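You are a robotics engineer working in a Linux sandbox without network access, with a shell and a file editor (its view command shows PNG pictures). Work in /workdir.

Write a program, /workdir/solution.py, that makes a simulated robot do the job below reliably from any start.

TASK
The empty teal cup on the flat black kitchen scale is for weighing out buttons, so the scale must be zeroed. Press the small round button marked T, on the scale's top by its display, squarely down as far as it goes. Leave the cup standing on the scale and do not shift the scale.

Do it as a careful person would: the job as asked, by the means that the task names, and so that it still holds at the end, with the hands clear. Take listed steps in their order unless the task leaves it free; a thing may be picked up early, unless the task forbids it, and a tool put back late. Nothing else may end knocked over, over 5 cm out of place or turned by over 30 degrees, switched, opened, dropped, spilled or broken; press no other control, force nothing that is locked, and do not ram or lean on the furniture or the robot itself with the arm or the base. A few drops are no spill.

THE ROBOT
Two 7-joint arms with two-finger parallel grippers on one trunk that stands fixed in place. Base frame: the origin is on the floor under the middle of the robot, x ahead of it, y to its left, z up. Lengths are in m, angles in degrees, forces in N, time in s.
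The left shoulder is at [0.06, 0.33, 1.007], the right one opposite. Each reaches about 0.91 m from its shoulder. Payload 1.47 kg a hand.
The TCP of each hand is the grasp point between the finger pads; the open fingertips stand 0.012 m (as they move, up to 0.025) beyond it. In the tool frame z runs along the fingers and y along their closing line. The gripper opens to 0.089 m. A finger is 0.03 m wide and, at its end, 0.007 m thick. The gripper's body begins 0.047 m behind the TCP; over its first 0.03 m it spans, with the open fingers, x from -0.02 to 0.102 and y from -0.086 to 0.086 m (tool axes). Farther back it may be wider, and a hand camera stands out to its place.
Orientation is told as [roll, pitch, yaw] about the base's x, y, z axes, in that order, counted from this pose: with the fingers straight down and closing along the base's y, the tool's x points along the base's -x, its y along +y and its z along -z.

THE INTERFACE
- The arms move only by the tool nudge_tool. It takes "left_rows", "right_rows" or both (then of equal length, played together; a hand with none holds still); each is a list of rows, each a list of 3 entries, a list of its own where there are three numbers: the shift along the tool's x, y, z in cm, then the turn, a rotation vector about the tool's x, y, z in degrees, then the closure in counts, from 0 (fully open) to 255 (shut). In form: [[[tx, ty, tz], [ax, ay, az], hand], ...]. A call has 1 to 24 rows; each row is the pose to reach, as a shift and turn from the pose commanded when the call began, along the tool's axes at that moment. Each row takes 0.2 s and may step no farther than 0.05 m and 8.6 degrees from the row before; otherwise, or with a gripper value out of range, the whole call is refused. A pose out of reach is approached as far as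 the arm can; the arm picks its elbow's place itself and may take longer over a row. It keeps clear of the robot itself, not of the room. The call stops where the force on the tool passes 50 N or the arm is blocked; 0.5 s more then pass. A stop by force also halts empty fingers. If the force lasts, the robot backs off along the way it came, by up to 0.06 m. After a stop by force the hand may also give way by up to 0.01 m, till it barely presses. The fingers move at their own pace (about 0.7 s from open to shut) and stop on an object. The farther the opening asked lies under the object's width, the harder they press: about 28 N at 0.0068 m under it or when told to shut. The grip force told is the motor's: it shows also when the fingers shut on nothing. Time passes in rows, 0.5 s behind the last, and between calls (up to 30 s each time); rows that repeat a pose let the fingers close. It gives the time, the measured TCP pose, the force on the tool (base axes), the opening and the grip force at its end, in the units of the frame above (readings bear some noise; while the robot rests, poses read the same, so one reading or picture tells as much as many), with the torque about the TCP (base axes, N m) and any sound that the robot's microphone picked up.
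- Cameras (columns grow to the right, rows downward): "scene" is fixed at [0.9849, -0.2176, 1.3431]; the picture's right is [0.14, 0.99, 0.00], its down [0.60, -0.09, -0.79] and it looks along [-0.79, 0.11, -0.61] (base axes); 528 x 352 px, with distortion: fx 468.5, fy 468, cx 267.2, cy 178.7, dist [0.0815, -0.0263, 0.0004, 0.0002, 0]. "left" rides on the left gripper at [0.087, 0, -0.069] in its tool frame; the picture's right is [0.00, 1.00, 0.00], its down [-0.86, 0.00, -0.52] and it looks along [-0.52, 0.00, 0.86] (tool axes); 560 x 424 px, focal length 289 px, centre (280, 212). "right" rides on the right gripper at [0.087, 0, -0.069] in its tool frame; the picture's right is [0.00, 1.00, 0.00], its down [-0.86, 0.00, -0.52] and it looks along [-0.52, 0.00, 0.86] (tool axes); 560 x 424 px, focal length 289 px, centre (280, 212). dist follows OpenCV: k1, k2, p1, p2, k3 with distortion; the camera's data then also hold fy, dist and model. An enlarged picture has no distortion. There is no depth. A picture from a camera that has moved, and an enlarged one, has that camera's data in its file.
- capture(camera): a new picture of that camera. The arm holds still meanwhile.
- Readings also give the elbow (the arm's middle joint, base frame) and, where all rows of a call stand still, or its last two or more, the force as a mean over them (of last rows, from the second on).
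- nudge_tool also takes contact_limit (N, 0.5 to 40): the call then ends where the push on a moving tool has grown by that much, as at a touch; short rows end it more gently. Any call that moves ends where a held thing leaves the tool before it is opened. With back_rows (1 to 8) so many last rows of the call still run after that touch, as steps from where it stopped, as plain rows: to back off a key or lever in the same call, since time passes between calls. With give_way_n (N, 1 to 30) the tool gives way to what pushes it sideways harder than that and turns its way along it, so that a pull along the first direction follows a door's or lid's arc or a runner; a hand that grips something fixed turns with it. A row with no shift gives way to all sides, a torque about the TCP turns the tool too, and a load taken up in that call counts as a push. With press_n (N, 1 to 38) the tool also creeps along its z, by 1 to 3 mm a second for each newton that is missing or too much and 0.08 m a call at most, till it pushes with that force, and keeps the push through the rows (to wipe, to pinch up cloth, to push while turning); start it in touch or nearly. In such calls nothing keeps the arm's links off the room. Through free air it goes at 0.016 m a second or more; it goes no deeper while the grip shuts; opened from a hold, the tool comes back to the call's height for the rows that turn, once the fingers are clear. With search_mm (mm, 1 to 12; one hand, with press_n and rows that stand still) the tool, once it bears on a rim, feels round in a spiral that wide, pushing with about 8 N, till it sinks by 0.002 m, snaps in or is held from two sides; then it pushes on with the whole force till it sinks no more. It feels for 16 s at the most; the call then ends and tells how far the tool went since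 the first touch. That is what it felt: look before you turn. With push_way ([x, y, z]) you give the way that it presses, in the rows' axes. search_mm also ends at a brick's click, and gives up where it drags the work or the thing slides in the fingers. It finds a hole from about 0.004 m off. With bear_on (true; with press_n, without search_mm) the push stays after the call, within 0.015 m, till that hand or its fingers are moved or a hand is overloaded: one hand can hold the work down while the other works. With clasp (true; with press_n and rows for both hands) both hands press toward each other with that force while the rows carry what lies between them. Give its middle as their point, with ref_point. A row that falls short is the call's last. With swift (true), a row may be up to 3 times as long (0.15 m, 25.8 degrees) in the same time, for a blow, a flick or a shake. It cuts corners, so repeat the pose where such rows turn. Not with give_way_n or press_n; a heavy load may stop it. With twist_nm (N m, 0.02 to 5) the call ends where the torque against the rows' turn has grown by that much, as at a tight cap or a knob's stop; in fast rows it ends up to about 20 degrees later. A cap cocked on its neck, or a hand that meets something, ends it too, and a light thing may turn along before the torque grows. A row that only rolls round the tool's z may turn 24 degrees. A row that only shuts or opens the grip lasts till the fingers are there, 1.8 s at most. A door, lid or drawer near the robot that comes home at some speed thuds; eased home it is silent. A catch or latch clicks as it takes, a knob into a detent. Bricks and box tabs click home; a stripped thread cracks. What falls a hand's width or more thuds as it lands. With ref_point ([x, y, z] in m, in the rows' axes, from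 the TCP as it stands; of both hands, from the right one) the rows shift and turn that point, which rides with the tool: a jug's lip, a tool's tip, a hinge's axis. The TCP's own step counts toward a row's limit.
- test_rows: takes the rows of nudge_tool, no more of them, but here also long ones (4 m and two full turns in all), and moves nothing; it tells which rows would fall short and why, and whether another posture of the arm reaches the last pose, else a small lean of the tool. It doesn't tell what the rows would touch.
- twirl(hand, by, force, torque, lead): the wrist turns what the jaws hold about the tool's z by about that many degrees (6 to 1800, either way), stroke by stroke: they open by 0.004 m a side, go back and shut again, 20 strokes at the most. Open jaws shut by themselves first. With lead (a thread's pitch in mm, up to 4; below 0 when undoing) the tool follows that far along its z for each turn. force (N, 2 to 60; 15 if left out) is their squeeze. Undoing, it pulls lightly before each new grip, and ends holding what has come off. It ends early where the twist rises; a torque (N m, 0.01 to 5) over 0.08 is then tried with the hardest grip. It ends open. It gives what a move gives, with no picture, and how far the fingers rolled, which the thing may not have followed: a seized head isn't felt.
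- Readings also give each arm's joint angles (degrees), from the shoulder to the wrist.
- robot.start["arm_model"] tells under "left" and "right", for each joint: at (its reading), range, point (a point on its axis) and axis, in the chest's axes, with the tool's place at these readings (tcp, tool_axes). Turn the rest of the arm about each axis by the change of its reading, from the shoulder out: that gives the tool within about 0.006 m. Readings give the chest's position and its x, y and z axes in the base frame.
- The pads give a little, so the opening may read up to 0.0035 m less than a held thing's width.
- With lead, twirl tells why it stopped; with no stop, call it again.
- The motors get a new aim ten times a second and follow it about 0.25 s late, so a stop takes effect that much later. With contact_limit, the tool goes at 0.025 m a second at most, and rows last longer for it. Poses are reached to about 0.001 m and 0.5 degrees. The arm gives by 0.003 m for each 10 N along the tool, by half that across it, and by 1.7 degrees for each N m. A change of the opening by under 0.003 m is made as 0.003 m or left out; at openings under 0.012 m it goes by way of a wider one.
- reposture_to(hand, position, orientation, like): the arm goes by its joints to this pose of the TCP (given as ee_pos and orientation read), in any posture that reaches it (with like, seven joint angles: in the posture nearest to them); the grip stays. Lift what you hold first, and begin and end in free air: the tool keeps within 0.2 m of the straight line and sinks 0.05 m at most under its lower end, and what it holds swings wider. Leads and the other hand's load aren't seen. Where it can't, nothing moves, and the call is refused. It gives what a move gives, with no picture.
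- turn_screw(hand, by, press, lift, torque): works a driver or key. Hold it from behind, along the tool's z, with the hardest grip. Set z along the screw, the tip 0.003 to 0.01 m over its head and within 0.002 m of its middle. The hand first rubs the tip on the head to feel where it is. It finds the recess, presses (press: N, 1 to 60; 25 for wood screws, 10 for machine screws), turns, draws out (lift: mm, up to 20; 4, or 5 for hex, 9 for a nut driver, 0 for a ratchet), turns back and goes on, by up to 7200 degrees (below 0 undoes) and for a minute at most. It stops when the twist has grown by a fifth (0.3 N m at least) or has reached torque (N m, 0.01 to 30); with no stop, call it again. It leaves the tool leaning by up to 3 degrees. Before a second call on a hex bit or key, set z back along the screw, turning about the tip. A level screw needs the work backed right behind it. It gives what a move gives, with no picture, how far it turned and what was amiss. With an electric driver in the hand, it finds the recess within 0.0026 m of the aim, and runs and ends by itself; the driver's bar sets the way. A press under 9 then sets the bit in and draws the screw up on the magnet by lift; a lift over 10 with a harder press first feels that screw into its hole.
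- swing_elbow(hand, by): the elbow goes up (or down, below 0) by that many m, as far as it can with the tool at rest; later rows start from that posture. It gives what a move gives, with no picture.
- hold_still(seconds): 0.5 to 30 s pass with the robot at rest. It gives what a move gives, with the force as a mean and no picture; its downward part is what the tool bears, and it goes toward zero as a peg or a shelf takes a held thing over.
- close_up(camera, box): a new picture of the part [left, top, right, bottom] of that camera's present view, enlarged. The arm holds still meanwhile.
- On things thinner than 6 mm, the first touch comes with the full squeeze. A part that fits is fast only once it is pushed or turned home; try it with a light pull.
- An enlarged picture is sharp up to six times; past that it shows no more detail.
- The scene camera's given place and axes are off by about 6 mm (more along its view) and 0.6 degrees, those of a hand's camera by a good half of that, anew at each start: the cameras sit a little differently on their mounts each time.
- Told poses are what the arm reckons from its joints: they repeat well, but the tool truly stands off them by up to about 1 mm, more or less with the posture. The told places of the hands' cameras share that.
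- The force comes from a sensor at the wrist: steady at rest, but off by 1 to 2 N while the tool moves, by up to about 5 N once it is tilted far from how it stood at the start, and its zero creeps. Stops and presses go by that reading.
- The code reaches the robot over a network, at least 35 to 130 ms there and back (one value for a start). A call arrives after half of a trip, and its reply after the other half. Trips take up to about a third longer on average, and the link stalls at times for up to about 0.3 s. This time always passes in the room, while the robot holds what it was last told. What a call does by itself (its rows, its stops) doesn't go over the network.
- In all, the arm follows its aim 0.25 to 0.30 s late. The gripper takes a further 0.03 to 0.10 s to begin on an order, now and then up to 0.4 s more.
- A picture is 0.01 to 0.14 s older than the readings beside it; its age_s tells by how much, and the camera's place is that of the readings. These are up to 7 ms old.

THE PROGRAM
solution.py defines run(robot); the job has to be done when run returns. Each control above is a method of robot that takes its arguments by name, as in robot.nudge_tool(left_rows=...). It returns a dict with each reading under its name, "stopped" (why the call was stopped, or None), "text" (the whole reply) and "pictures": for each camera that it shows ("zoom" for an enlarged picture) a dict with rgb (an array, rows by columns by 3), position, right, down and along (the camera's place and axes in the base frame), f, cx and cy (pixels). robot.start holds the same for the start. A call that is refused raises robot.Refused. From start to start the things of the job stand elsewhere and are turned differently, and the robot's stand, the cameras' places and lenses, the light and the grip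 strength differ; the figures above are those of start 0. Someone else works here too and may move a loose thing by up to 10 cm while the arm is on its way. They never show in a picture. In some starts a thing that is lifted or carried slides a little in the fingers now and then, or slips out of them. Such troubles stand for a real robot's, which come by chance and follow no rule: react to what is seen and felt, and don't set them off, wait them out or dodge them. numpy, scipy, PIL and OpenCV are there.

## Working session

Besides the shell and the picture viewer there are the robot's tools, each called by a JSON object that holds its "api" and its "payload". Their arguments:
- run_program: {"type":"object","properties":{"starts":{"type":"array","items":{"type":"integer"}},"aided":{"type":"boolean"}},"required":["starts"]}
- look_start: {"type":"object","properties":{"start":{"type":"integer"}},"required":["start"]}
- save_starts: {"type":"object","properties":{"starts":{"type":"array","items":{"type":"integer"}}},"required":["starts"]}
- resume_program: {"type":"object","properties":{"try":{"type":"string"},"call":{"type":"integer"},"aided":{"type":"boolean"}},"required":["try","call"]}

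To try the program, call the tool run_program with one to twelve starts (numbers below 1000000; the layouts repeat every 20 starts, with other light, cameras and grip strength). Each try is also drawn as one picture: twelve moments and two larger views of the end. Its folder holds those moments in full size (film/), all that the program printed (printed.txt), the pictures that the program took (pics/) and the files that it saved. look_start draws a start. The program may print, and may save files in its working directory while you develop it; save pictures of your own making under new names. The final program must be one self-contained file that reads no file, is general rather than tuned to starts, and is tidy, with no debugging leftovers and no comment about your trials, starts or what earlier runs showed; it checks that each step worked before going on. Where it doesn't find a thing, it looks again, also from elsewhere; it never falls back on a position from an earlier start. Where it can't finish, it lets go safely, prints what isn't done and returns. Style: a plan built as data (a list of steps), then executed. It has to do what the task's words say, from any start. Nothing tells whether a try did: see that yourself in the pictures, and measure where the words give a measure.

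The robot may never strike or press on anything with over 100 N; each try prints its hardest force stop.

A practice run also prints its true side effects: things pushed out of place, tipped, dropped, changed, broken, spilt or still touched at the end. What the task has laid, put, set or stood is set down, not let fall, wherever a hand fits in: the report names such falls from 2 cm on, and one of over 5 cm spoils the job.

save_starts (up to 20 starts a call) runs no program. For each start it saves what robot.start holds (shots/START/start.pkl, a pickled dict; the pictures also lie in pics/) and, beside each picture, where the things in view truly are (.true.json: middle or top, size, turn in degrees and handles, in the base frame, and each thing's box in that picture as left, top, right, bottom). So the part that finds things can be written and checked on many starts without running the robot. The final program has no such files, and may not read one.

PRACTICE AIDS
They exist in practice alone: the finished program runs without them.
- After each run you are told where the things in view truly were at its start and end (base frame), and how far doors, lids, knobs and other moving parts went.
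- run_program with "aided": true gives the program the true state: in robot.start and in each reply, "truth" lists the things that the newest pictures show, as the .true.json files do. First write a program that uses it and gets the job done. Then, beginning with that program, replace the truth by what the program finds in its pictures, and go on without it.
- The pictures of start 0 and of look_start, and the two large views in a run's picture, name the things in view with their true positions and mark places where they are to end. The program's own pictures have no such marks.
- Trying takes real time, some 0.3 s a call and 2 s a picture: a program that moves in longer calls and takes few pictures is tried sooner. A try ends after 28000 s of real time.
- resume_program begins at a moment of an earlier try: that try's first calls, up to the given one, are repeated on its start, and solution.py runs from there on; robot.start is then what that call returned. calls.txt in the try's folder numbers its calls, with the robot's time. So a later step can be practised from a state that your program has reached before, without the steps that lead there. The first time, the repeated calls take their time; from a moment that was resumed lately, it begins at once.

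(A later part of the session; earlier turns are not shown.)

{"api": "run_program", "payload": {"starts": [33,34,35,37,38,39], "aided": true}}

```text
start 33: the program ran to its end; ended at 43 s after 43 calls; force stops 0; side effects: none; picture: runs/009_start33/film.png
truly, at the start (base frame, m): kitchen scale tare button middle [0.359, -0.055, 0.779], slid to -0.0 (shut 0.0, open 0.002); teal plastic cup middle [0.475, 0.0, 0.801], turned -90.0 degrees; kitchen scale middle [0.445, 0.0, 0.769], turned -90.0 degrees; slim red pouch middle [0.707, 0.257, 0.818]; slim red pouch middle [0.707, 0.257, 0.779]; wooden toggle middle [0.471, 0.407, 0.762], turned -152.0 degrees; deep teal pouch middle [0.698, 0.382, 0.87]; tape dispenser middle [0.58, 0.442, 0.805], turned -90.0 degrees
truly, at the end (base frame, m): kitchen scale tare button middle [0.359, -0.055, 0.779], slid to -0.0 (shut 0.0, open 0.002); teal plastic cup middle [0.475, 0.0, 0.801], turned -90.0 degrees; kitchen scale middle [0.445, 0.0, 0.769], turned -90.0 degrees; wooden toggle middle [0.471, 0.407, 0.762], turned -152.0 degrees; deep teal pouch middle [0.698, 0.382, 0.87]; tape dispenser middle [0.58, 0.442, 0.805], turned -90.0 degrees; slim red pouch middle [0.707, 0.257, 0.818]; slim red pouch middle [0.707, 0.257, 0.779]
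truly, parts that move: kitchen scale tare button slides from 0 (shut) to 2 (open) mm: -0 at the start, -0 to 2 on the way, -0 at the end
#   0.0 find t [ 0.3536 -0.0528  0.7705] 
#  15.6 locate [ 0.359  -0.0549  0.7831] right {'press': 0, 'side': 50} scores [0.95, 0.92, 0.96] misfit 0.73
#  32.7 push t [ 0.3594 -0.0543  0.7831] tcp [0.3595, -0.0538, 0.8033] ori [0.1, 0.1, 0.4] F [-0.4, -0.6, 2.0] ['click'] now [0.0014]
#  35.1 hold i [ 0.3594 -0.0543  0.7831] tcp [0.3596, -0.0539, 0.8025] ori [0.1, 0.2, 0.4] F [-2.0, -2.1, 6.7] ['click'] now [0.002]
The T button was pressed to its stop, and the display reads zero.

start 34: the program ran to its end; ended at 41 s after 37 calls; force stops 0; side effects: none; picture: runs/009_start34/film.png
truly, at the start (base frame, m): kitchen scale tare button middle [0.514, -0.107, 0.779], slid to -0.0 (shut 0.0, open 0.002); teal plastic cup middle [0.63, -0.052, 0.801], turned -90.0 degrees; kitchen scale middle [0.6, -0.052, 0.769], turned -90.0 degrees; slim red pouch middle [0.757, 0.257, 0.818]; slim red pouch middle [0.757, 0.257, 0.779]; wooden toggle middle [0.521, 0.407, 0.762], turned -152.0 degrees
truly, at the end (base frame, m): kitchen scale tare button middle [0.514, -0.107, 0.779], slid to -0.0 (shut 0.0, open 0.002); teal plastic cup middle [0.63, -0.052, 0.801], turned -90.0 degrees; kitchen scale middle [0.6, -0.052, 0.769], turned -90.0 degrees; wooden toggle middle [0.521, 0.407, 0.762], turned -152.0 degrees; deep teal pouch middle [0.748, 0.382, 0.87]; tape dispenser middle [0.63, 0.442, 0.805], turned -90.0 degrees; slim red pouch middle [0.757, 0.257, 0.818]; slim red pouch middle [0.757, 0.257, 0.779]
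truly, parts that move: kitchen scale tare button slides from 0 (shut) to 2 (open) mm: -0 at the start, -0 to 2 on the way, -0 at the end
#   0.0 find t [ 0.5181 -0.1082  0.7814] 
#  13.8 locate [ 0.514  -0.1064  0.7825] right {'press': 0, 'side': 50} scores [0.95, 0.9, 0.96] misfit 0.96
#  31.4 push t [ 0.5138 -0.106   0.7825] tcp [0.5136, -0.1055, 0.8034] ori [-0.1, -0.2, 0.2] F [0.7, 0.0, 2.0] ['click'] now [0.0014]
#  33.9 hold i [ 0.5138 -0.106   0.7825] tcp [0.5139, -0.1055, 0.8027] ori [-0.2, -0.2, 0.2] F [-1.8, -1.6, 7.2] ['click'] now [0.002]
The T button was pressed to its stop, and the display reads zero.

start 35: the program ran to its end; ended at 39 s after 38 calls; force stops 0; side effects: none; picture: runs/009_start35/film.png
truly, at the start (base frame, m): kitchen scale tare button middle [0.464, -0.211, 0.779], slid to -0.0 (shut 0.0, open 0.002); teal plastic cup middle [0.58, -0.156, 0.801], turned -90.0 degrees; kitchen scale middle [0.55, -0.156, 0.769], turned -90.0 degrees; slim red pouch middle [0.707, 0.258, 0.818]
truly, at the end (base frame, m): kitchen scale tare button middle [0.464, -0.211, 0.779], slid to -0.0 (shut 0.0, open 0.002); teal plastic cup middle [0.58, -0.156, 0.801], turned -90.0 degrees; kitchen scale middle [0.55, -0.156, 0.769], turned -90.0 degrees; slim red pouch middle [0.707, 0.258, 0.818]; deep teal pouch middle [0.698, 0.382, 0.87]; slim red pouch middle [0.707, 0.258, 0.779]; tape dispenser middle [0.58, 0.442, 0.805], turned -90.0 degrees
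truly, parts that move: kitchen scale tare button slides from 0 (shut) to 2 (open) mm: -0 at the start, -0 to 2 on the way, -0 at the end
#   0.0 find t [ 0.4621 -0.2122  0.7827] 
#  13.1 locate [ 0.4651 -0.21    0.7789] right {'press': 0, 'side': 50} scores [0.94, 0.93, 0.95] misfit 1.22
#  29.4 push t [ 0.4653 -0.2104  0.7789] tcp [0.4652, -0.2104, 0.803] ori [-0.1, 0.0, -0.1] F [-0.3, -0.1, 2.3] ['click'] now [0.0015]
#  31.9 hold i [ 0.4653 -0.2104  0.7789] tcp [0.4655, -0.2104, 0.8025] ori [-0.1, 0.1, -0.1] F [-2.4, -0.2, 6.8] ['click'] now [0.002]
The T button was pressed to its stop, and the display reads zero.

start 37: the program ran to its end; ended at 34 s after 36 calls; force stops 0; side effects: none; picture: runs/009_start37/film.png
truly, at the start (base frame, m): kitchen scale tare button middle [0.514, -0.12, 0.779], slid to -0.0 (shut 0.0, open 0.002); teal plastic cup middle [0.63, -0.065, 0.801], turned -90.0 degrees; kitchen scale middle [0.6, -0.065, 0.769], turned -90.0 degrees
truly, at the end (base frame, m): kitchen scale tare button middle [0.514, -0.12, 0.779], slid to -0.0 (shut 0.0, open 0.002); teal plastic cup middle [0.63, -0.065, 0.801], turned -90.0 degrees; kitchen scale middle [0.6, -0.065, 0.769], turned -90.0 degrees; wooden toggle middle [0.521, 0.407, 0.762], turned -152.0 degrees; tape roll on its spool middle [0.624, 0.469, 0.842], turned 96.0 degrees; tape dispenser middle [0.63, 0.442, 0.805], turned -90.0 degrees; slim red pouch middle [0.757, 0.257, 0.818]; deep teal pouch middle [0.748, 0.382, 0.87]; slim red pouch middle [0.757, 0.257, 0.779]
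truly, parts that move: kitchen scale tare button slides from 0 (shut) to 2 (open) mm: -0 at the start, -0 to 2 on the way, -0 at the end
#   0.0 find t [ 0.5113 -0.1181  0.786 ] 
#  12.5 locate [ 0.5141 -0.1195  0.7708] right {'press': 0, 'side': 50} scores [0.92, 0.86, 0.93] misfit 1.73
#  24.7 push t [ 0.5141 -0.1195  0.7708] tcp [0.5144, -0.1199, 0.8033] ori [-0.3, 0.1, 0.0] F [0.0, -0.4, 2.1] ['click'] now [0.0014]
#  27.0 hold i [ 0.5141 -0.1195  0.7708] tcp [0.5145, -0.1198, 0.8026] ori [-0.4, 0.1, 0.0] F [-1.9, -1.8, 7.3] ['click'] now [0.002]
The T button was pressed to its stop, and the display reads zero.

start 38: the program ran to its end; ended at 39 s after 37 calls; force stops 0; side effects: none; picture: runs/009_start38/film.png
truly, at the start (base frame, m): kitchen scale tare button middle [0.514, 0.028, 0.779], slid to -0.0 (shut 0.0, open 0.002); teal plastic cup middle [0.63, 0.083, 0.801], turned -90.0 degrees; kitchen scale middle [0.6, 0.083, 0.769], turned -90.0 degrees; wooden toggle middle [0.521, 0.457, 0.762], turned -152.0 degrees; slim red pouch middle [0.757, 0.307, 0.818]; slim red pouch middle [0.757, 0.307, 0.779]; deep teal pouch middle [0.748, 0.432, 0.87]
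truly, at the end (base frame, m): kitchen scale tare button middle [0.514, 0.028, 0.779], slid to -0.0 (shut 0.0, open 0.002); teal plastic cup middle [0.63, 0.083, 0.801], turned -90.0 degrees; kitchen scale middle [0.6, 0.083, 0.769], turned -90.0 degrees; slim red pouch middle [0.757, 0.307, 0.818]; slim red pouch middle [0.757, 0.307, 0.779]; wooden toggle middle [0.521, 0.457, 0.762], turned -152.0 degrees; deep teal pouch middle [0.748, 0.432, 0.87]; yellow-lined red pouch middle [0.923, 0.062, 0.772]
truly, parts that move: kitchen scale tare button slides from 0 (shut) to 2 (open) mm: -0 at the start, -0 to 2 on the way, -0 at the end
#   0.0 find t [0.5111 0.0321 0.7868] 
#  11.9 locate [0.5133 0.0292 0.7832] left {'press': 0, 'side': 50} scores [0.95, 0.89, 0.96] misfit 0.69
#  28.9 push t [0.5133 0.0302 0.7832] tcp [0.5135, 0.0299, 0.8031] ori [0.2, -0.2, -0.2] F [-0.3, 0.2, 1.8] ['click'] now [0.0013]
#  31.3 hold i [0.5133 0.0302 0.7832] tcp [0.5136, 0.0299, 0.8026] ori [0.2, -0.2, -0.2] F [-2.2, 1.5, 6.4] ['click'] now [0.002]
The T button was pressed to its stop, and the display reads zero.

start 39: the program ran to its end; ended at 41 s after 38 calls; force stops 0; side effects: none; picture: runs/009_start39/film.png
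truly, at the start (base frame, m): kitchen scale tare button middle [0.464, -0.087, 0.779], slid to -0.0 (shut 0.0, open 0.002); teal plastic cup middle [0.58, -0.032, 0.801], turned -90.0 degrees; kitchen scale middle [0.55, -0.032, 0.769], turned -90.0 degrees; slim red pouch middle [0.707, 0.307, 0.818]; slim red pouch middle [0.707, 0.307, 0.779]; deep teal pouch middle [0.698, 0.432, 0.87]; yellow-lined red pouch middle [0.873, 0.062, 0.772]; tape dispenser middle [0.58, 0.492, 0.805], turned -90.0 degrees
truly, at the end (base frame, m): kitchen scale tare button middle [0.464, -0.087, 0.779], slid to -0.0 (shut 0.0, open 0.002); teal plastic cup middle [0.58, -0.032, 0.801], turned -90.0 degrees; kitchen scale middle [0.55, -0.032, 0.769], turned -90.0 degrees; deep teal pouch middle [0.698, 0.432, 0.87]; slim red pouch middle [0.707, 0.307, 0.818]; slim red pouch middle [0.707, 0.307, 0.779]; tape dispenser middle [0.58, 0.492, 0.805], turned -90.0 degrees
truly, parts that move: kitchen scale tare button slides from 0 (shut) to 2 (open) mm: -0 at the start, -0 to 2 on the way, -0 at the end
#   0.0 find t [ 0.456  -0.0872  0.7845] 
#  14.8 locate [ 0.4635 -0.0874  0.7807] right {'press': 0, 'side': 50} scores [0.93, 0.85, 0.94] misfit 1.09
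#  31.0 push t [ 0.4641 -0.0874  0.7807] tcp [0.4642, -0.0876, 0.8031] ori [0.3, 0.1, 0.0] F [-0.2, -0.5, 2.2] ['click'] now [0.0014]
#  33.4 hold i [ 0.4641 -0.0874  0.7807] tcp [0.4642, -0.0875, 0.8023] ori [0.3, 0.1, 0.0] F [-1.4, -1.6, 6.0] ['click'] now [0.002]
The T button was pressed to its stop, and the display reads zero.
```

```bash
cd /workdir; cp core.py solution.py; grep -n "truth\|open(\|pickle\|debug" solution.py; python3 -c "import solution"; wc -l solution.py; awk 'length>120' solution.py
```

```text
558 solution.py
```

{"api": "run_program", "payload": {"starts": [1000,2101,3202,4303,5404,6505,7606,8707,9808,10909]}}

```text
start 1000: the program ran to its end; ended at 38 s after 37 calls; force stops 0; side effects: none; picture: runs/010_start1000/film.png
truly, at the start (base frame, m): kitchen scale tare button middle [0.464, -0.111, 0.779], slid to -0.0 (shut 0.0, open 0.002); teal plastic cup middle [0.58, -0.056, 0.801], turned -90.0 degrees; kitchen scale middle [0.55, -0.056, 0.769], turned -90.0 degrees; slim red pouch middle [0.707, 0.307, 0.818]; slim red pouch middle [0.707, 0.307, 0.779]
truly, at the end (base frame, m): kitchen scale tare button middle [0.464, -0.111, 0.779], slid to -0.0 (shut 0.0, open 0.002); teal plastic cup middle [0.58, -0.056, 0.801], turned -90.0 degrees; kitchen scale middle [0.55, -0.056, 0.769], turned -90.0 degrees; slim red pouch middle [0.707, 0.307, 0.818]; deep teal pouch middle [0.698, 0.432, 0.87]; wooden toggle middle [0.471, 0.457, 0.762], turned -152.0 degrees; tape roll on its spool middle [0.574, 0.519, 0.842], turned 96.0 degrees; slim red pouch middle [0.707, 0.307, 0.779]; tape dispenser middle [0.58, 0.492, 0.805], turned -90.0 degrees
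truly, parts that move: kitchen scale tare button slides from 0 (shut) to 2 (open) mm: -0 at the start, -0 to 2 on the way, -0 at the end
The T button was pressed to its stop, and the display reads zero.

start 2101: the program ran to its end; ended at 44 s after 40 calls; force stops 0; side effects: none; picture: runs/010_start2101/film.png
truly, at the start (base frame, m): kitchen scale tare button middle [0.372, -0.055, 0.779], slid to -0.0 (shut 0.0, open 0.002); teal plastic cup middle [0.488, 0.0, 0.801], turned -90.0 degrees; kitchen scale middle [0.458, 0.0, 0.769], turned -90.0 degrees; slim red pouch middle [0.707, 0.257, 0.818]
truly, at the end (base frame, m): kitchen scale tare button middle [0.372, -0.055, 0.779], slid to -0.0 (shut 0.0, open 0.002); teal plastic cup middle [0.488, 0.0, 0.801], turned -90.0 degrees; kitchen scale middle [0.458, 0.0, 0.769], turned -90.0 degrees; wooden toggle middle [0.471, 0.407, 0.762], turned -152.0 degrees; tape roll on its spool middle [0.574, 0.469, 0.842], turned 96.0 degrees; tape dispenser middle [0.58, 0.442, 0.805], turned -90.0 degrees; deep teal pouch middle [0.698, 0.382, 0.87]; slim red pouch middle [0.707, 0.257, 0.818]; slim red pouch middle [0.707, 0.257, 0.779]
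truly, parts that move: kitchen scale tare button slides from 0 (shut) to 2 (open) mm: -0 at the start, -0 to 2 on the way, -0 at the end
The T button was pressed to its stop, and the display reads zero.

start 3202: the program ran to its end; ended at 36 s after 36 calls; force stops 0; side effects: none; picture: runs/010_start3202/film.png
truly, at the start (base frame, m): kitchen scale tare button middle [0.414, -0.083, 0.779], slid to -0.0 (shut 0.0, open 0.002); teal plastic cup middle [0.53, -0.028, 0.801], turned -90.0 degrees; kitchen scale middle [0.5, -0.028, 0.769], turned -90.0 degrees; slim red pouch middle [0.657, 0.307, 0.818]; slim red pouch middle [0.657, 0.307, 0.779]; deep teal pouch middle [0.648, 0.432, 0.87]; wooden toggle middle [0.421, 0.457, 0.762], turned -152.0 degrees; yellow-lined red pouch middle [0.823, 0.062, 0.772]
truly, at the end (base frame, m): kitchen scale tare button middle [0.414, -0.083, 0.779], slid to -0.0 (shut 0.0, open 0.002); teal plastic cup middle [0.53, -0.028, 0.801], turned -90.0 degrees; kitchen scale middle [0.5, -0.028, 0.769], turned -90.0 degrees; deep teal pouch middle [0.648, 0.432, 0.87]; slim red pouch middle [0.657, 0.307, 0.818]; wooden toggle middle [0.421, 0.457, 0.762], turned -152.0 degrees; slim red pouch middle [0.657, 0.307, 0.779]; tape dispenser middle [0.53, 0.492, 0.805], turned -90.0 degrees
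truly, parts that move: kitchen scale tare button slides from 0 (shut) to 2 (open) mm: -0 at the start, -0 to 2 on the way, -0 at the end
The T button was pressed to its stop, and the display reads zero.

start 4303: the program ran to its end; ended at 43 s after 37 calls; force stops 0; side effects: none; picture: runs/010_start4303/film.png
truly, at the start (base frame, m): kitchen scale tare button middle [0.471, -0.005, 0.779], slid to -0.0 (shut 0.0, open 0.002); teal plastic cup middle [0.587, 0.05, 0.801], turned -90.0 degrees; kitchen scale middle [0.557, 0.05, 0.769], turned -90.0 degrees; slim red pouch middle [0.657, 0.307, 0.818]; slim red pouch middle [0.657, 0.307, 0.779]; deep teal pouch middle [0.648, 0.432, 0.87]; wooden toggle middle [0.421, 0.457, 0.762], turned -152.0 degrees; tape roll on its spool middle [0.524, 0.519, 0.842], turned 96.0 degrees; tape dispenser middle [0.53, 0.492, 0.805], turned -90.0 degrees
truly, at the end (base frame, m): kitchen scale tare button middle [0.471, -0.005, 0.779], slid to -0.0 (shut 0.0, open 0.002); teal plastic cup middle [0.587, 0.05, 0.801], turned -90.0 degrees; kitchen scale middle [0.557, 0.05, 0.769], turned -90.0 degrees; tape roll on its spool middle [0.524, 0.519, 0.842], turned 96.0 degrees; deep teal pouch middle [0.648, 0.432, 0.87]; tape dispenser middle [0.53, 0.492, 0.805], turned -90.0 degrees; wooden toggle middle [0.421, 0.457, 0.762], turned -152.0 degrees; slim red pouch middle [0.657, 0.307, 0.818]; slim red pouch middle [0.657, 0.307, 0.779]; shallow teal pouch middle [0.727, 0.458, 0.82]; yellow-lined red pouch middle [0.823, 0.062, 0.772]
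truly, parts that move: kitchen scale tare button slides from 0 (shut) to 2 (open) mm: -0 at the start, -0 to 2 on the way, -0 at the end
The T button was pressed to its stop, and the display reads zero.

start 5404: the program ran to its end; ended at 39 s after 37 calls; force stops 0; side effects: none; picture: runs/010_start5404/film.png
truly, at the start (base frame, m): kitchen scale tare button middle [0.514, -0.165, 0.779], slid to -0.0 (shut 0.0, open 0.002); teal plastic cup middle [0.63, -0.11, 0.801], turned -90.0 degrees; kitchen scale middle [0.6, -0.11, 0.769], turned -90.0 degrees
truly, at the end (base frame, m): kitchen scale tare button middle [0.514, -0.165, 0.779], slid to -0.0 (shut 0.0, open 0.002); teal plastic cup middle [0.63, -0.11, 0.801], turned -90.0 degrees; kitchen scale middle [0.6, -0.11, 0.769], turned -90.0 degrees; slim red pouch middle [0.757, 0.307, 0.818]; deep teal pouch middle [0.748, 0.432, 0.87]; slim red pouch middle [0.757, 0.307, 0.779]; tape dispenser middle [0.63, 0.492, 0.805], turned -90.0 degrees
truly, parts that move: kitchen scale tare button slides from 0 (shut) to 2 (open) mm: -0 at the start, -0 to 2 on the way, -0 at the end
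The T button was pressed to its stop, and the display reads zero.

start 6505: the program ran to its end; ended at 42 s after 40 calls; force stops 0; side effects: none; picture: runs/010_start6505/film.png
truly, at the start (base frame, m): kitchen scale tare button middle [0.438, -0.055, 0.779], slid to -0.0 (shut 0.0, open 0.002); teal plastic cup middle [0.554, 0.0, 0.801], turned -90.0 degrees; kitchen scale middle [0.524, 0.0, 0.769], turned -90.0 degrees; wooden toggle middle [0.521, 0.407, 0.762], turned -152.0 degrees; slim red pouch middle [0.757, 0.257, 0.818]; slim red pouch middle [0.757, 0.257, 0.779]; tape dispenser middle [0.63, 0.442, 0.805], turned -90.0 degrees; deep teal pouch middle [0.748, 0.382, 0.87]
truly, at the end (base frame, m): kitchen scale tare button middle [0.438, -0.055, 0.779], slid to -0.0 (shut 0.0, open 0.002); teal plastic cup middle [0.554, 0.0, 0.801], turned -90.0 degrees; kitchen scale middle [0.524, 0.0, 0.769], turned -90.0 degrees; wooden toggle middle [0.521, 0.407, 0.762], turned -152.0 degrees; tape roll on its spool middle [0.624, 0.469, 0.842], turned 96.0 degrees; tape dispenser middle [0.63, 0.442, 0.805], turned -90.0 degrees; deep teal pouch middle [0.748, 0.382, 0.87]; tailor's chalk middle [0.557, 0.55, 0.763], turned -10.0 degrees; slim red pouch middle [0.757, 0.257, 0.818]; small toothbrush for seams middle [0.589, 0.56, 0.764], turned -16.0 degrees; slim red pouch middle [0.757, 0.257, 0.779]; navy wiping rag middle [0.655, 0.563, 0.763], its own corners [[0.584, 0.582, 0.763], [0.589, 0.526, 0.761], [0.701, 0.5, 0.761], [0.707, 0.617, 0.761]], 100% lying open
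truly, parts that move: kitchen scale tare button slides from 0 (shut) to 2 (open) mm: -0 at the start, -0 to 2 on the way, -0 at the end
The T button was pressed to its stop, and the display reads zero.

start 7606: the program ran to its end; ended at 42 s after 37 calls; force stops 0; side effects: none; picture: runs/010_start7606/film.png
truly, at the start (base frame, m): kitchen scale tare button middle [0.514, -0.042, 0.779], slid to -0.0 (shut 0.0, open 0.002); teal plastic cup middle [0.63, 0.013, 0.801], turned -90.0 degrees; kitchen scale middle [0.6, 0.013, 0.769], turned -90.0 degrees; slim red pouch middle [0.757, 0.357, 0.818]; slim red pouch middle [0.757, 0.357, 0.779]; wooden toggle middle [0.521, 0.507, 0.762], turned -152.0 degrees; deep teal pouch middle [0.748, 0.482, 0.87]; tape dispenser middle [0.63, 0.542, 0.805], turned -90.0 degrees
truly, at the end (base frame, m): kitchen scale tare button middle [0.514, -0.042, 0.779], slid to -0.0 (shut 0.0, open 0.002); teal plastic cup middle [0.63, 0.013, 0.801], turned -90.0 degrees; kitchen scale middle [0.6, 0.013, 0.769], turned -90.0 degrees; wooden toggle middle [0.521, 0.507, 0.762], turned -152.0 degrees; deep teal pouch middle [0.748, 0.482, 0.87]; slim red pouch middle [0.757, 0.357, 0.818]; tape dispenser middle [0.63, 0.542, 0.805], turned -90.0 degrees; slim red pouch middle [0.757, 0.357, 0.779]
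truly, parts that move: kitchen scale tare button slides from 0 (shut) to 2 (open) mm: -0 at the start, -0 to 2 on the way, -0 at the end
The T button was pressed to its stop, and the display reads zero.

start 8707: the program ran to its end; ended at 41 s after 37 calls; force stops 0; side effects: none; picture: runs/010_start8707/film.png
truly, at the start (base frame, m): kitchen scale tare button middle [0.414, -0.087, 0.779], slid to -0.0 (shut 0.0, open 0.002); teal plastic cup middle [0.53, -0.032, 0.801], turned -90.0 degrees; kitchen scale middle [0.5, -0.032, 0.769], turned -90.0 degrees; slim red pouch middle [0.657, 0.357, 0.818]; slim red pouch middle [0.657, 0.357, 0.779]; deep teal pouch middle [0.648, 0.482, 0.87]; yellow-lined red pouch middle [0.823, 0.112, 0.772]
truly, at the end (base frame, m): kitchen scale tare button middle [0.414, -0.087, 0.779], slid to -0.0 (shut 0.0, open 0.002); teal plastic cup middle [0.53, -0.032, 0.801], turned -90.0 degrees; kitchen scale middle [0.5, -0.032, 0.769], turned -90.0 degrees; slim red pouch middle [0.657, 0.357, 0.818]; deep teal pouch middle [0.648, 0.482, 0.87]; slim red pouch middle [0.657, 0.357, 0.779]; tape dispenser middle [0.53, 0.542, 0.805], turned -90.0 degrees; shallow teal pouch middle [0.727, 0.508, 0.82]
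truly, parts that move: kitchen scale tare button slides from 0 (shut) to 2 (open) mm: -0 at the start, -0 to 2 on the way, -0 at the end
The T button was pressed to its stop, and the display reads zero.

start 9808: the program ran to its end; ended at 43 s after 37 calls; force stops 0; side effects: none; picture: runs/010_start9808/film.png
truly, at the start (base frame, m): kitchen scale tare button middle [0.464, -0.135, 0.779], slid to -0.0 (shut 0.0, open 0.002); teal plastic cup middle [0.58, -0.08, 0.801], turned -90.0 degrees; kitchen scale middle [0.55, -0.08, 0.769], turned -90.0 degrees
truly, at the end (base frame, m): kitchen scale tare button middle [0.464, -0.135, 0.779], slid to -0.0 (shut 0.0, open 0.002); teal plastic cup middle [0.58, -0.08, 0.801], turned -90.0 degrees; kitchen scale middle [0.55, -0.08, 0.769], turned -90.0 degrees; slim red pouch middle [0.707, 0.358, 0.818]; slim red pouch middle [0.707, 0.358, 0.779]; deep teal pouch middle [0.698, 0.482, 0.87]
truly, parts that move: kitchen scale tare button slides from 0 (shut) to 2 (open) mm: -0 at the start, -0 to 2 on the way, -0 at the end
The T button was pressed to its stop, and the display reads zero.

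start 10909: the program ran to its end; ended at 40 s after 37 calls; force stops 0; side effects: none; picture: runs/010_start10909/film.png
truly, at the start (base frame, m): kitchen scale tare button middle [0.464, -0.144, 0.779], slid to -0.0 (shut 0.0, open 0.002); teal plastic cup middle [0.58, -0.089, 0.801], turned -90.0 degrees; kitchen scale middle [0.55, -0.089, 0.769], turned -90.0 degrees
truly, at the end (base frame, m): kitchen scale tare button middle [0.464, -0.144, 0.779], slid to -0.0 (shut 0.0, open 0.002); teal plastic cup middle [0.58, -0.089, 0.801], turned -90.0 degrees; kitchen scale middle [0.55, -0.089, 0.769], turned -90.0 degrees; slim red pouch middle [0.707, 0.358, 0.818]; slim red pouch middle [0.707, 0.358, 0.779]; deep teal pouch middle [0.698, 0.482, 0.87]; wooden toggle middle [0.471, 0.507, 0.762], turned -152.0 degrees; tape dispenser middle [0.58, 0.542, 0.805], turned -90.0 degrees
truly, parts that move: kitchen scale tare button slides from 0 (shut) to 2 (open) mm: -0 at the start, -0 to 2 on the way, -0 at the end
The T button was pressed to its stop, and the display reads zero.
```

{"api": "run_program", "payload": {"starts": [21010,32111,43212,54313,65414,76515,87616,98717,109818,210919]}}

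```text
start 21010: the program ran to its end; ended at 40 s after 37 calls; force stops 0; side effects: none; picture: runs/011_start21010/film.png
truly, at the start (base frame, m): kitchen scale tare button middle [0.514, -0.15, 0.779], slid to -0.0 (shut 0.0, open 0.002); teal plastic cup middle [0.63, -0.095, 0.801], turned -90.0 degrees; kitchen scale middle [0.6, -0.095, 0.769], turned -90.0 degrees; slim red pouch middle [0.757, 0.257, 0.818]; wooden toggle middle [0.521, 0.407, 0.762], turned -152.0 degrees; slim red pouch middle [0.757, 0.257, 0.779]; deep teal pouch middle [0.748, 0.382, 0.87]
truly, at the end (base frame, m): kitchen scale tare button middle [0.514, -0.15, 0.779], slid to -0.0 (shut 0.0, open 0.002); teal plastic cup middle [0.63, -0.095, 0.801], turned -90.0 degrees; kitchen scale middle [0.6, -0.095, 0.769], turned -90.0 degrees; wooden toggle middle [0.521, 0.407, 0.762], turned -152.0 degrees; deep teal pouch middle [0.748, 0.382, 0.87]; slim red pouch middle [0.757, 0.257, 0.818]; tape dispenser middle [0.63, 0.442, 0.805], turned -90.0 degrees; slim red pouch middle [0.757, 0.257, 0.779]
truly, parts that move: kitchen scale tare button slides from 0 (shut) to 2 (open) mm: -0 at the start, -0 to 2 on the way, -0 at the end
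The T button was pressed to its stop, and the display reads zero.

start 32111: the program ran to its end; ended at 41 s after 40 calls; force stops 0; side effects: none; picture: runs/011_start32111/film.png
truly, at the start (base frame, m): kitchen scale tare button middle [0.453, -0.055, 0.779], slid to -0.0 (shut 0.0, open 0.002); teal plastic cup middle [0.569, 0.0, 0.801], turned -90.0 degrees; kitchen scale middle [0.539, 0.0, 0.769], turned -90.0 degrees; slim red pouch middle [0.757, 0.257, 0.818]; wooden toggle middle [0.521, 0.407, 0.762], turned -152.0 degrees; slim red pouch middle [0.757, 0.257, 0.779]; deep teal pouch middle [0.748, 0.382, 0.87]
truly, at the end (base frame, m): kitchen scale tare button middle [0.453, -0.055, 0.779], slid to -0.0 (shut 0.0, open 0.002); teal plastic cup middle [0.569, 0.0, 0.801], turned -90.0 degrees; kitchen scale middle [0.539, 0.0, 0.769], turned -90.0 degrees; wooden toggle middle [0.521, 0.407, 0.762], turned -152.0 degrees; tape roll on its spool middle [0.624, 0.469, 0.842], turned 96.0 degrees; tape dispenser middle [0.63, 0.442, 0.805], turned -90.0 degrees; deep teal pouch middle [0.748, 0.382, 0.87]; slim red pouch middle [0.757, 0.257, 0.818]; slim red pouch middle [0.757, 0.257, 0.779]
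truly, parts that move: kitchen scale tare button slides from 0 (shut) to 2 (open) mm: -0 at the start, -0 to 2 on the way, -0 at the end
The T button was pressed to its stop, and the display reads zero.

start 43212: the program ran to its end; ended at 39 s after 37 calls; force stops 0; side effects: none; picture: runs/011_start43212/film.png
truly, at the start (base frame, m): kitchen scale tare button middle [0.464, -0.154, 0.779], slid to -0.0 (shut 0.0, open 0.002); teal plastic cup middle [0.58, -0.099, 0.801], turned -90.0 degrees; kitchen scale middle [0.55, -0.099, 0.769], turned -90.0 degrees
truly, at the end (base frame, m): kitchen scale tare button middle [0.464, -0.154, 0.779], slid to -0.0 (shut 0.0, open 0.002); teal plastic cup middle [0.58, -0.099, 0.801], turned -90.0 degrees; kitchen scale middle [0.55, -0.099, 0.769], turned -90.0 degrees; slim red pouch middle [0.707, 0.307, 0.818]; deep teal pouch middle [0.698, 0.432, 0.87]; tape dispenser middle [0.58, 0.492, 0.805], turned -90.0 degrees; slim red pouch middle [0.707, 0.307, 0.779]
truly, parts that move: kitchen scale tare button slides from 0 (shut) to 2 (open) mm: -0 at the start, -0 to 2 on the way, -0 at the end
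The T button was pressed to its stop, and the display reads zero.

start 54313: the program ran to its end; ended at 44 s after 46 calls; force stops 0; side effects: none; picture: runs/011_start54313/film.png
truly, at the start (base frame, m): kitchen scale tare button middle [0.359, -0.055, 0.779], slid to -0.0 (shut 0.0, open 0.002); teal plastic cup middle [0.475, 0.0, 0.801], turned -90.0 degrees; kitchen scale middle [0.445, 0.0, 0.769], turned -90.0 degrees; wooden toggle middle [0.471, 0.407, 0.762], turned -152.0 degrees; slim red pouch middle [0.707, 0.257, 0.818]
truly, at the end (base frame, m): kitchen scale tare button middle [0.359, -0.055, 0.779], slid to -0.0 (shut 0.0, open 0.002); teal plastic cup middle [0.475, 0.0, 0.801], turned -90.0 degrees; kitchen scale middle [0.445, 0.0, 0.769], turned -90.0 degrees; wooden toggle middle [0.471, 0.407, 0.762], turned -152.0 degrees; tape roll on its spool middle [0.574, 0.469, 0.842], turned 96.0 degrees; tape dispenser middle [0.58, 0.442, 0.805], turned -90.0 degrees; deep teal pouch middle [0.698, 0.382, 0.87]; slim red pouch middle [0.707, 0.257, 0.818]; slim red pouch middle [0.707, 0.257, 0.779]
truly, parts that move: kitchen scale tare button slides from 0 (shut) to 2 (open) mm: -0 at the start, -0 to 2 on the way, -0 at the end
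The T button was pressed to its stop, and the display reads zero.

start 65414: the program ran to its end; ended at 41 s after 37 calls; force stops 0; side effects: none; picture: runs/011_start65414/film.png
truly, at the start (base frame, m): kitchen scale tare button middle [0.514, -0.107, 0.779], slid to -0.0 (shut 0.0, open 0.002); teal plastic cup middle [0.63, -0.052, 0.801], turned -90.0 degrees; kitchen scale middle [0.6, -0.052, 0.769], turned -90.0 degrees; slim red pouch middle [0.757, 0.258, 0.818]; wooden toggle middle [0.521, 0.407, 0.762], turned -152.0 degrees; slim red pouch middle [0.757, 0.258, 0.779]; deep teal pouch middle [0.748, 0.382, 0.87]; tape dispenser middle [0.63, 0.442, 0.805], turned -90.0 degrees
truly, at the end (base frame, m): kitchen scale tare button middle [0.514, -0.107, 0.779], slid to -0.0 (shut 0.0, open 0.002); teal plastic cup middle [0.63, -0.052, 0.801], turned -90.0 degrees; kitchen scale middle [0.6, -0.052, 0.769], turned -90.0 degrees; wooden toggle middle [0.521, 0.407, 0.762], turned -152.0 degrees; deep teal pouch middle [0.748, 0.382, 0.87]; tape dispenser middle [0.63, 0.442, 0.805], turned -90.0 degrees; slim red pouch middle [0.757, 0.258, 0.818]; slim red pouch middle [0.757, 0.258, 0.779]
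truly, parts that move: kitchen scale tare button slides from 0 (shut) to 2 (open) mm: -0 at the start, -0 to 2 on the way, -0 at the end
The T button was pressed to its stop, and the display reads zero.

start 76515: the program ran to its end; ended at 39 s after 37 calls; force stops 0; side effects: none; picture: runs/011_start76515/film.png
truly, at the start (base frame, m): kitchen scale tare button middle [0.464, -0.211, 0.779], slid to -0.0 (shut 0.0, open 0.002); teal plastic cup middle [0.58, -0.156, 0.801], turned -90.0 degrees; kitchen scale middle [0.55, -0.156, 0.769], turned -90.0 degrees; slim red pouch middle [0.707, 0.257, 0.818]; slim red pouch middle [0.707, 0.257, 0.779]; yellow-lined red pouch middle [0.873, 0.012, 0.772]
truly, at the end (base frame, m): kitchen scale tare button middle [0.464, -0.211, 0.779], slid to -0.0 (shut 0.0, open 0.002); teal plastic cup middle [0.58, -0.156, 0.801], turned -90.0 degrees; kitchen scale middle [0.55, -0.156, 0.769], turned -90.0 degrees; slim red pouch middle [0.707, 0.257, 0.818]; deep teal pouch middle [0.698, 0.382, 0.87]; slim red pouch middle [0.707, 0.257, 0.779]; tape roll on its spool middle [0.574, 0.469, 0.842], turned 96.0 degrees; wooden toggle middle [0.471, 0.407, 0.762], turned -152.0 degrees; tape dispenser middle [0.58, 0.442, 0.805], turned -90.0 degrees
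truly, parts that move: kitchen scale tare button slides from 0 (shut) to 2 (open) mm: -0 at the start, -0 to 2 on the way, -0 at the end
The T button was pressed to its stop, and the display reads zero.

start 87616: the program ran to its end; ended at 38 s after 40 calls; force stops 0; side effects: none; picture: runs/011_start87616/film.png
truly, at the start (base frame, m): kitchen scale tare button middle [0.414, -0.154, 0.779], slid to -0.0 (shut 0.0, open 0.002); teal plastic cup middle [0.53, -0.099, 0.801], turned -90.0 degrees; kitchen scale middle [0.5, -0.099, 0.769], turned -90.0 degrees; yellow-lined red pouch middle [0.823, 0.062, 0.772]; slim red pouch middle [0.657, 0.308, 0.818]; slim red pouch middle [0.657, 0.308, 0.779]
truly, at the end (base frame, m): kitchen scale tare button middle [0.414, -0.154, 0.779], slid to -0.0 (shut 0.0, open 0.002); teal plastic cup middle [0.53, -0.099, 0.801], turned -90.0 degrees; kitchen scale middle [0.5, -0.099, 0.769], turned -90.0 degrees; slim red pouch middle [0.657, 0.308, 0.818]; slim red pouch middle [0.657, 0.308, 0.779]; shallow teal pouch middle [0.727, 0.459, 0.82]; yellow-lined red pouch middle [0.823, 0.062, 0.772]
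truly, parts that move: kitchen scale tare button slides from 0 (shut) to 2 (open) mm: -0 at the start, -0 to 2 on the way, -0 at the end
The T button was pressed to its stop, and the display reads zero.

start 98717: the program ran to its end; ended at 37 s after 36 calls; force stops 0; side effects: none; picture: runs/011_start98717/film.png
truly, at the start (base frame, m): kitchen scale tare button middle [0.514, -0.12, 0.779], slid to -0.0 (shut 0.0, open 0.002); teal plastic cup middle [0.63, -0.065, 0.801], turned -90.0 degrees; kitchen scale middle [0.6, -0.065, 0.769], turned -90.0 degrees; slim red pouch middle [0.757, 0.257, 0.818]; wooden toggle middle [0.521, 0.407, 0.762], turned -152.0 degrees; slim red pouch middle [0.757, 0.257, 0.779]; deep teal pouch middle [0.748, 0.382, 0.87]; tape dispenser middle [0.63, 0.442, 0.805], turned -90.0 degrees
truly, at the end (base frame, m): kitchen scale tare button middle [0.514, -0.12, 0.779], slid to -0.0 (shut 0.0, open 0.002); teal plastic cup middle [0.63, -0.065, 0.801], turned -90.0 degrees; kitchen scale middle [0.6, -0.065, 0.769], turned -90.0 degrees; wooden toggle middle [0.521, 0.407, 0.762], turned -152.0 degrees; deep teal pouch middle [0.748, 0.382, 0.87]; tape dispenser middle [0.63, 0.442, 0.805], turned -90.0 degrees; slim red pouch middle [0.757, 0.257, 0.818]; slim red pouch middle [0.757, 0.257, 0.779]
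truly, parts that move: kitchen scale tare button slides from 0 (shut) to 2 (open) mm: -0 at the start, -0 to 2 on the way, -0 at the end
The T button was pressed to its stop, and the display reads zero.

start 109818: the program ran to its end; ended at 40 s after 34 calls; force stops 0; side effects: none; picture: runs/011_start109818/film.png
truly, at the start (base frame, m): kitchen scale tare button middle [0.514, 0.028, 0.779], slid to -0.0 (shut 0.0, open 0.002); teal plastic cup middle [0.63, 0.083, 0.801], turned -90.0 degrees; kitchen scale middle [0.6, 0.083, 0.769], turned -90.0 degrees; wooden toggle middle [0.521, 0.457, 0.762], turned -152.0 degrees; slim red pouch middle [0.757, 0.307, 0.818]; tape roll on its spool middle [0.624, 0.519, 0.842], turned 96.0 degrees; slim red pouch middle [0.757, 0.307, 0.779]; deep teal pouch middle [0.748, 0.432, 0.87]; tape dispenser middle [0.63, 0.492, 0.805], turned -90.0 degrees; shallow teal pouch middle [0.827, 0.458, 0.82]
truly, at the end (base frame, m): kitchen scale tare button middle [0.514, 0.028, 0.779], slid to -0.0 (shut 0.0, open 0.002); teal plastic cup middle [0.63, 0.083, 0.801], turned -90.0 degrees; kitchen scale middle [0.6, 0.083, 0.769], turned -90.0 degrees; slim red pouch middle [0.757, 0.307, 0.818]; slim red pouch middle [0.757, 0.307, 0.779]; deep teal pouch middle [0.748, 0.432, 0.87]; yellow-lined red pouch middle [0.923, 0.062, 0.772]
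truly, parts that move: kitchen scale tare button slides from 0 (shut) to 2 (open) mm: -0 at the start, -0 to 2 on the way, -0 at the end
The T button was pressed to its stop, and the display reads zero.

start 210919: the program ran to its end; ended at 40 s after 37 calls; force stops 0; side effects: none; picture: runs/011_start210919/film.png
truly, at the start (base frame, m): kitchen scale tare button middle [0.464, -0.087, 0.779], slid to -0.0 (shut 0.0, open 0.002); teal plastic cup middle [0.58, -0.032, 0.801], turned -90.0 degrees; kitchen scale middle [0.55, -0.032, 0.769], turned -90.0 degrees; slim red pouch middle [0.707, 0.307, 0.818]; slim red pouch middle [0.707, 0.307, 0.779]; deep teal pouch middle [0.698, 0.432, 0.87]
truly, at the end (base frame, m): kitchen scale tare button middle [0.464, -0.087, 0.779], slid to -0.0 (shut 0.0, open 0.002); teal plastic cup middle [0.58, -0.032, 0.801], turned -90.0 degrees; kitchen scale middle [0.55, -0.032, 0.769], turned -90.0 degrees; deep teal pouch middle [0.698, 0.432, 0.87]; slim red pouch middle [0.707, 0.307, 0.818]; tape dispenser middle [0.58, 0.492, 0.805], turned -90.0 degrees; slim red pouch middle [0.707, 0.307, 0.779]
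truly, parts that move: kitchen scale tare button slides from 0 (shut) to 2 (open) mm: -0 at the start, -0 to 2 on the way, -0 at the end
The T button was pressed to its stop, and the display reads zero.
```

```bash
cd /workdir && cmp solution.py core.py && wc -l solution.py && ls runs/010_start1000 runs/010_start1000/pics runs/010_start1000/film && ls -d runs/01[01]_*
```

```text
558 solution.py
runs/010_start1000:
calls.txt
film
film.png
pics
printed.txt
solution.py

runs/010_start1000/film:
00_0s.png
01_5s.png
02_5s.png
03_12s.png
04_19s.png
05_19s.png
06_27s.png
07_27s.png
08_32s.png
09_37s.png
10_37s.png
11_38s.png

runs/010_start1000/pics:
000_left.json
000_left.png
000_right.json
000_right.png
000_scene.json
000_scene.png
001_left.json
001_left.png
002_zoom.json
002_zoom.png
008_right.json
008_right.png
009_zoom.json
009_zoom.png
012_right.json
012_right.png
015_right.json
015_right.png
016_zoom.json
016_zoom.png
020_right.json
020_right.png
021_zoom.json
021_zoom.png
026_right.json
026_right.png
027_zoom.json
027_zoom.png
041_right.json
041_right.png
042_zoom.json
042_zoom.png
043_right.json
043_right.png
runs/010_start1000
runs/010_start10909
runs/010_start2101
runs/010_start3202
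runs/010_start4303
runs/010_start5404
runs/010_start6505
runs/010_start7606
runs/010_start8707
runs/010_start9808
runs/011_start109818
runs/011_start21010
runs/011_start210919
runs/011_start32111
runs/011_start43212
runs/011_start54313
runs/011_start65414
runs/011_start76515
runs/011_start87616
runs/011_start98717
```

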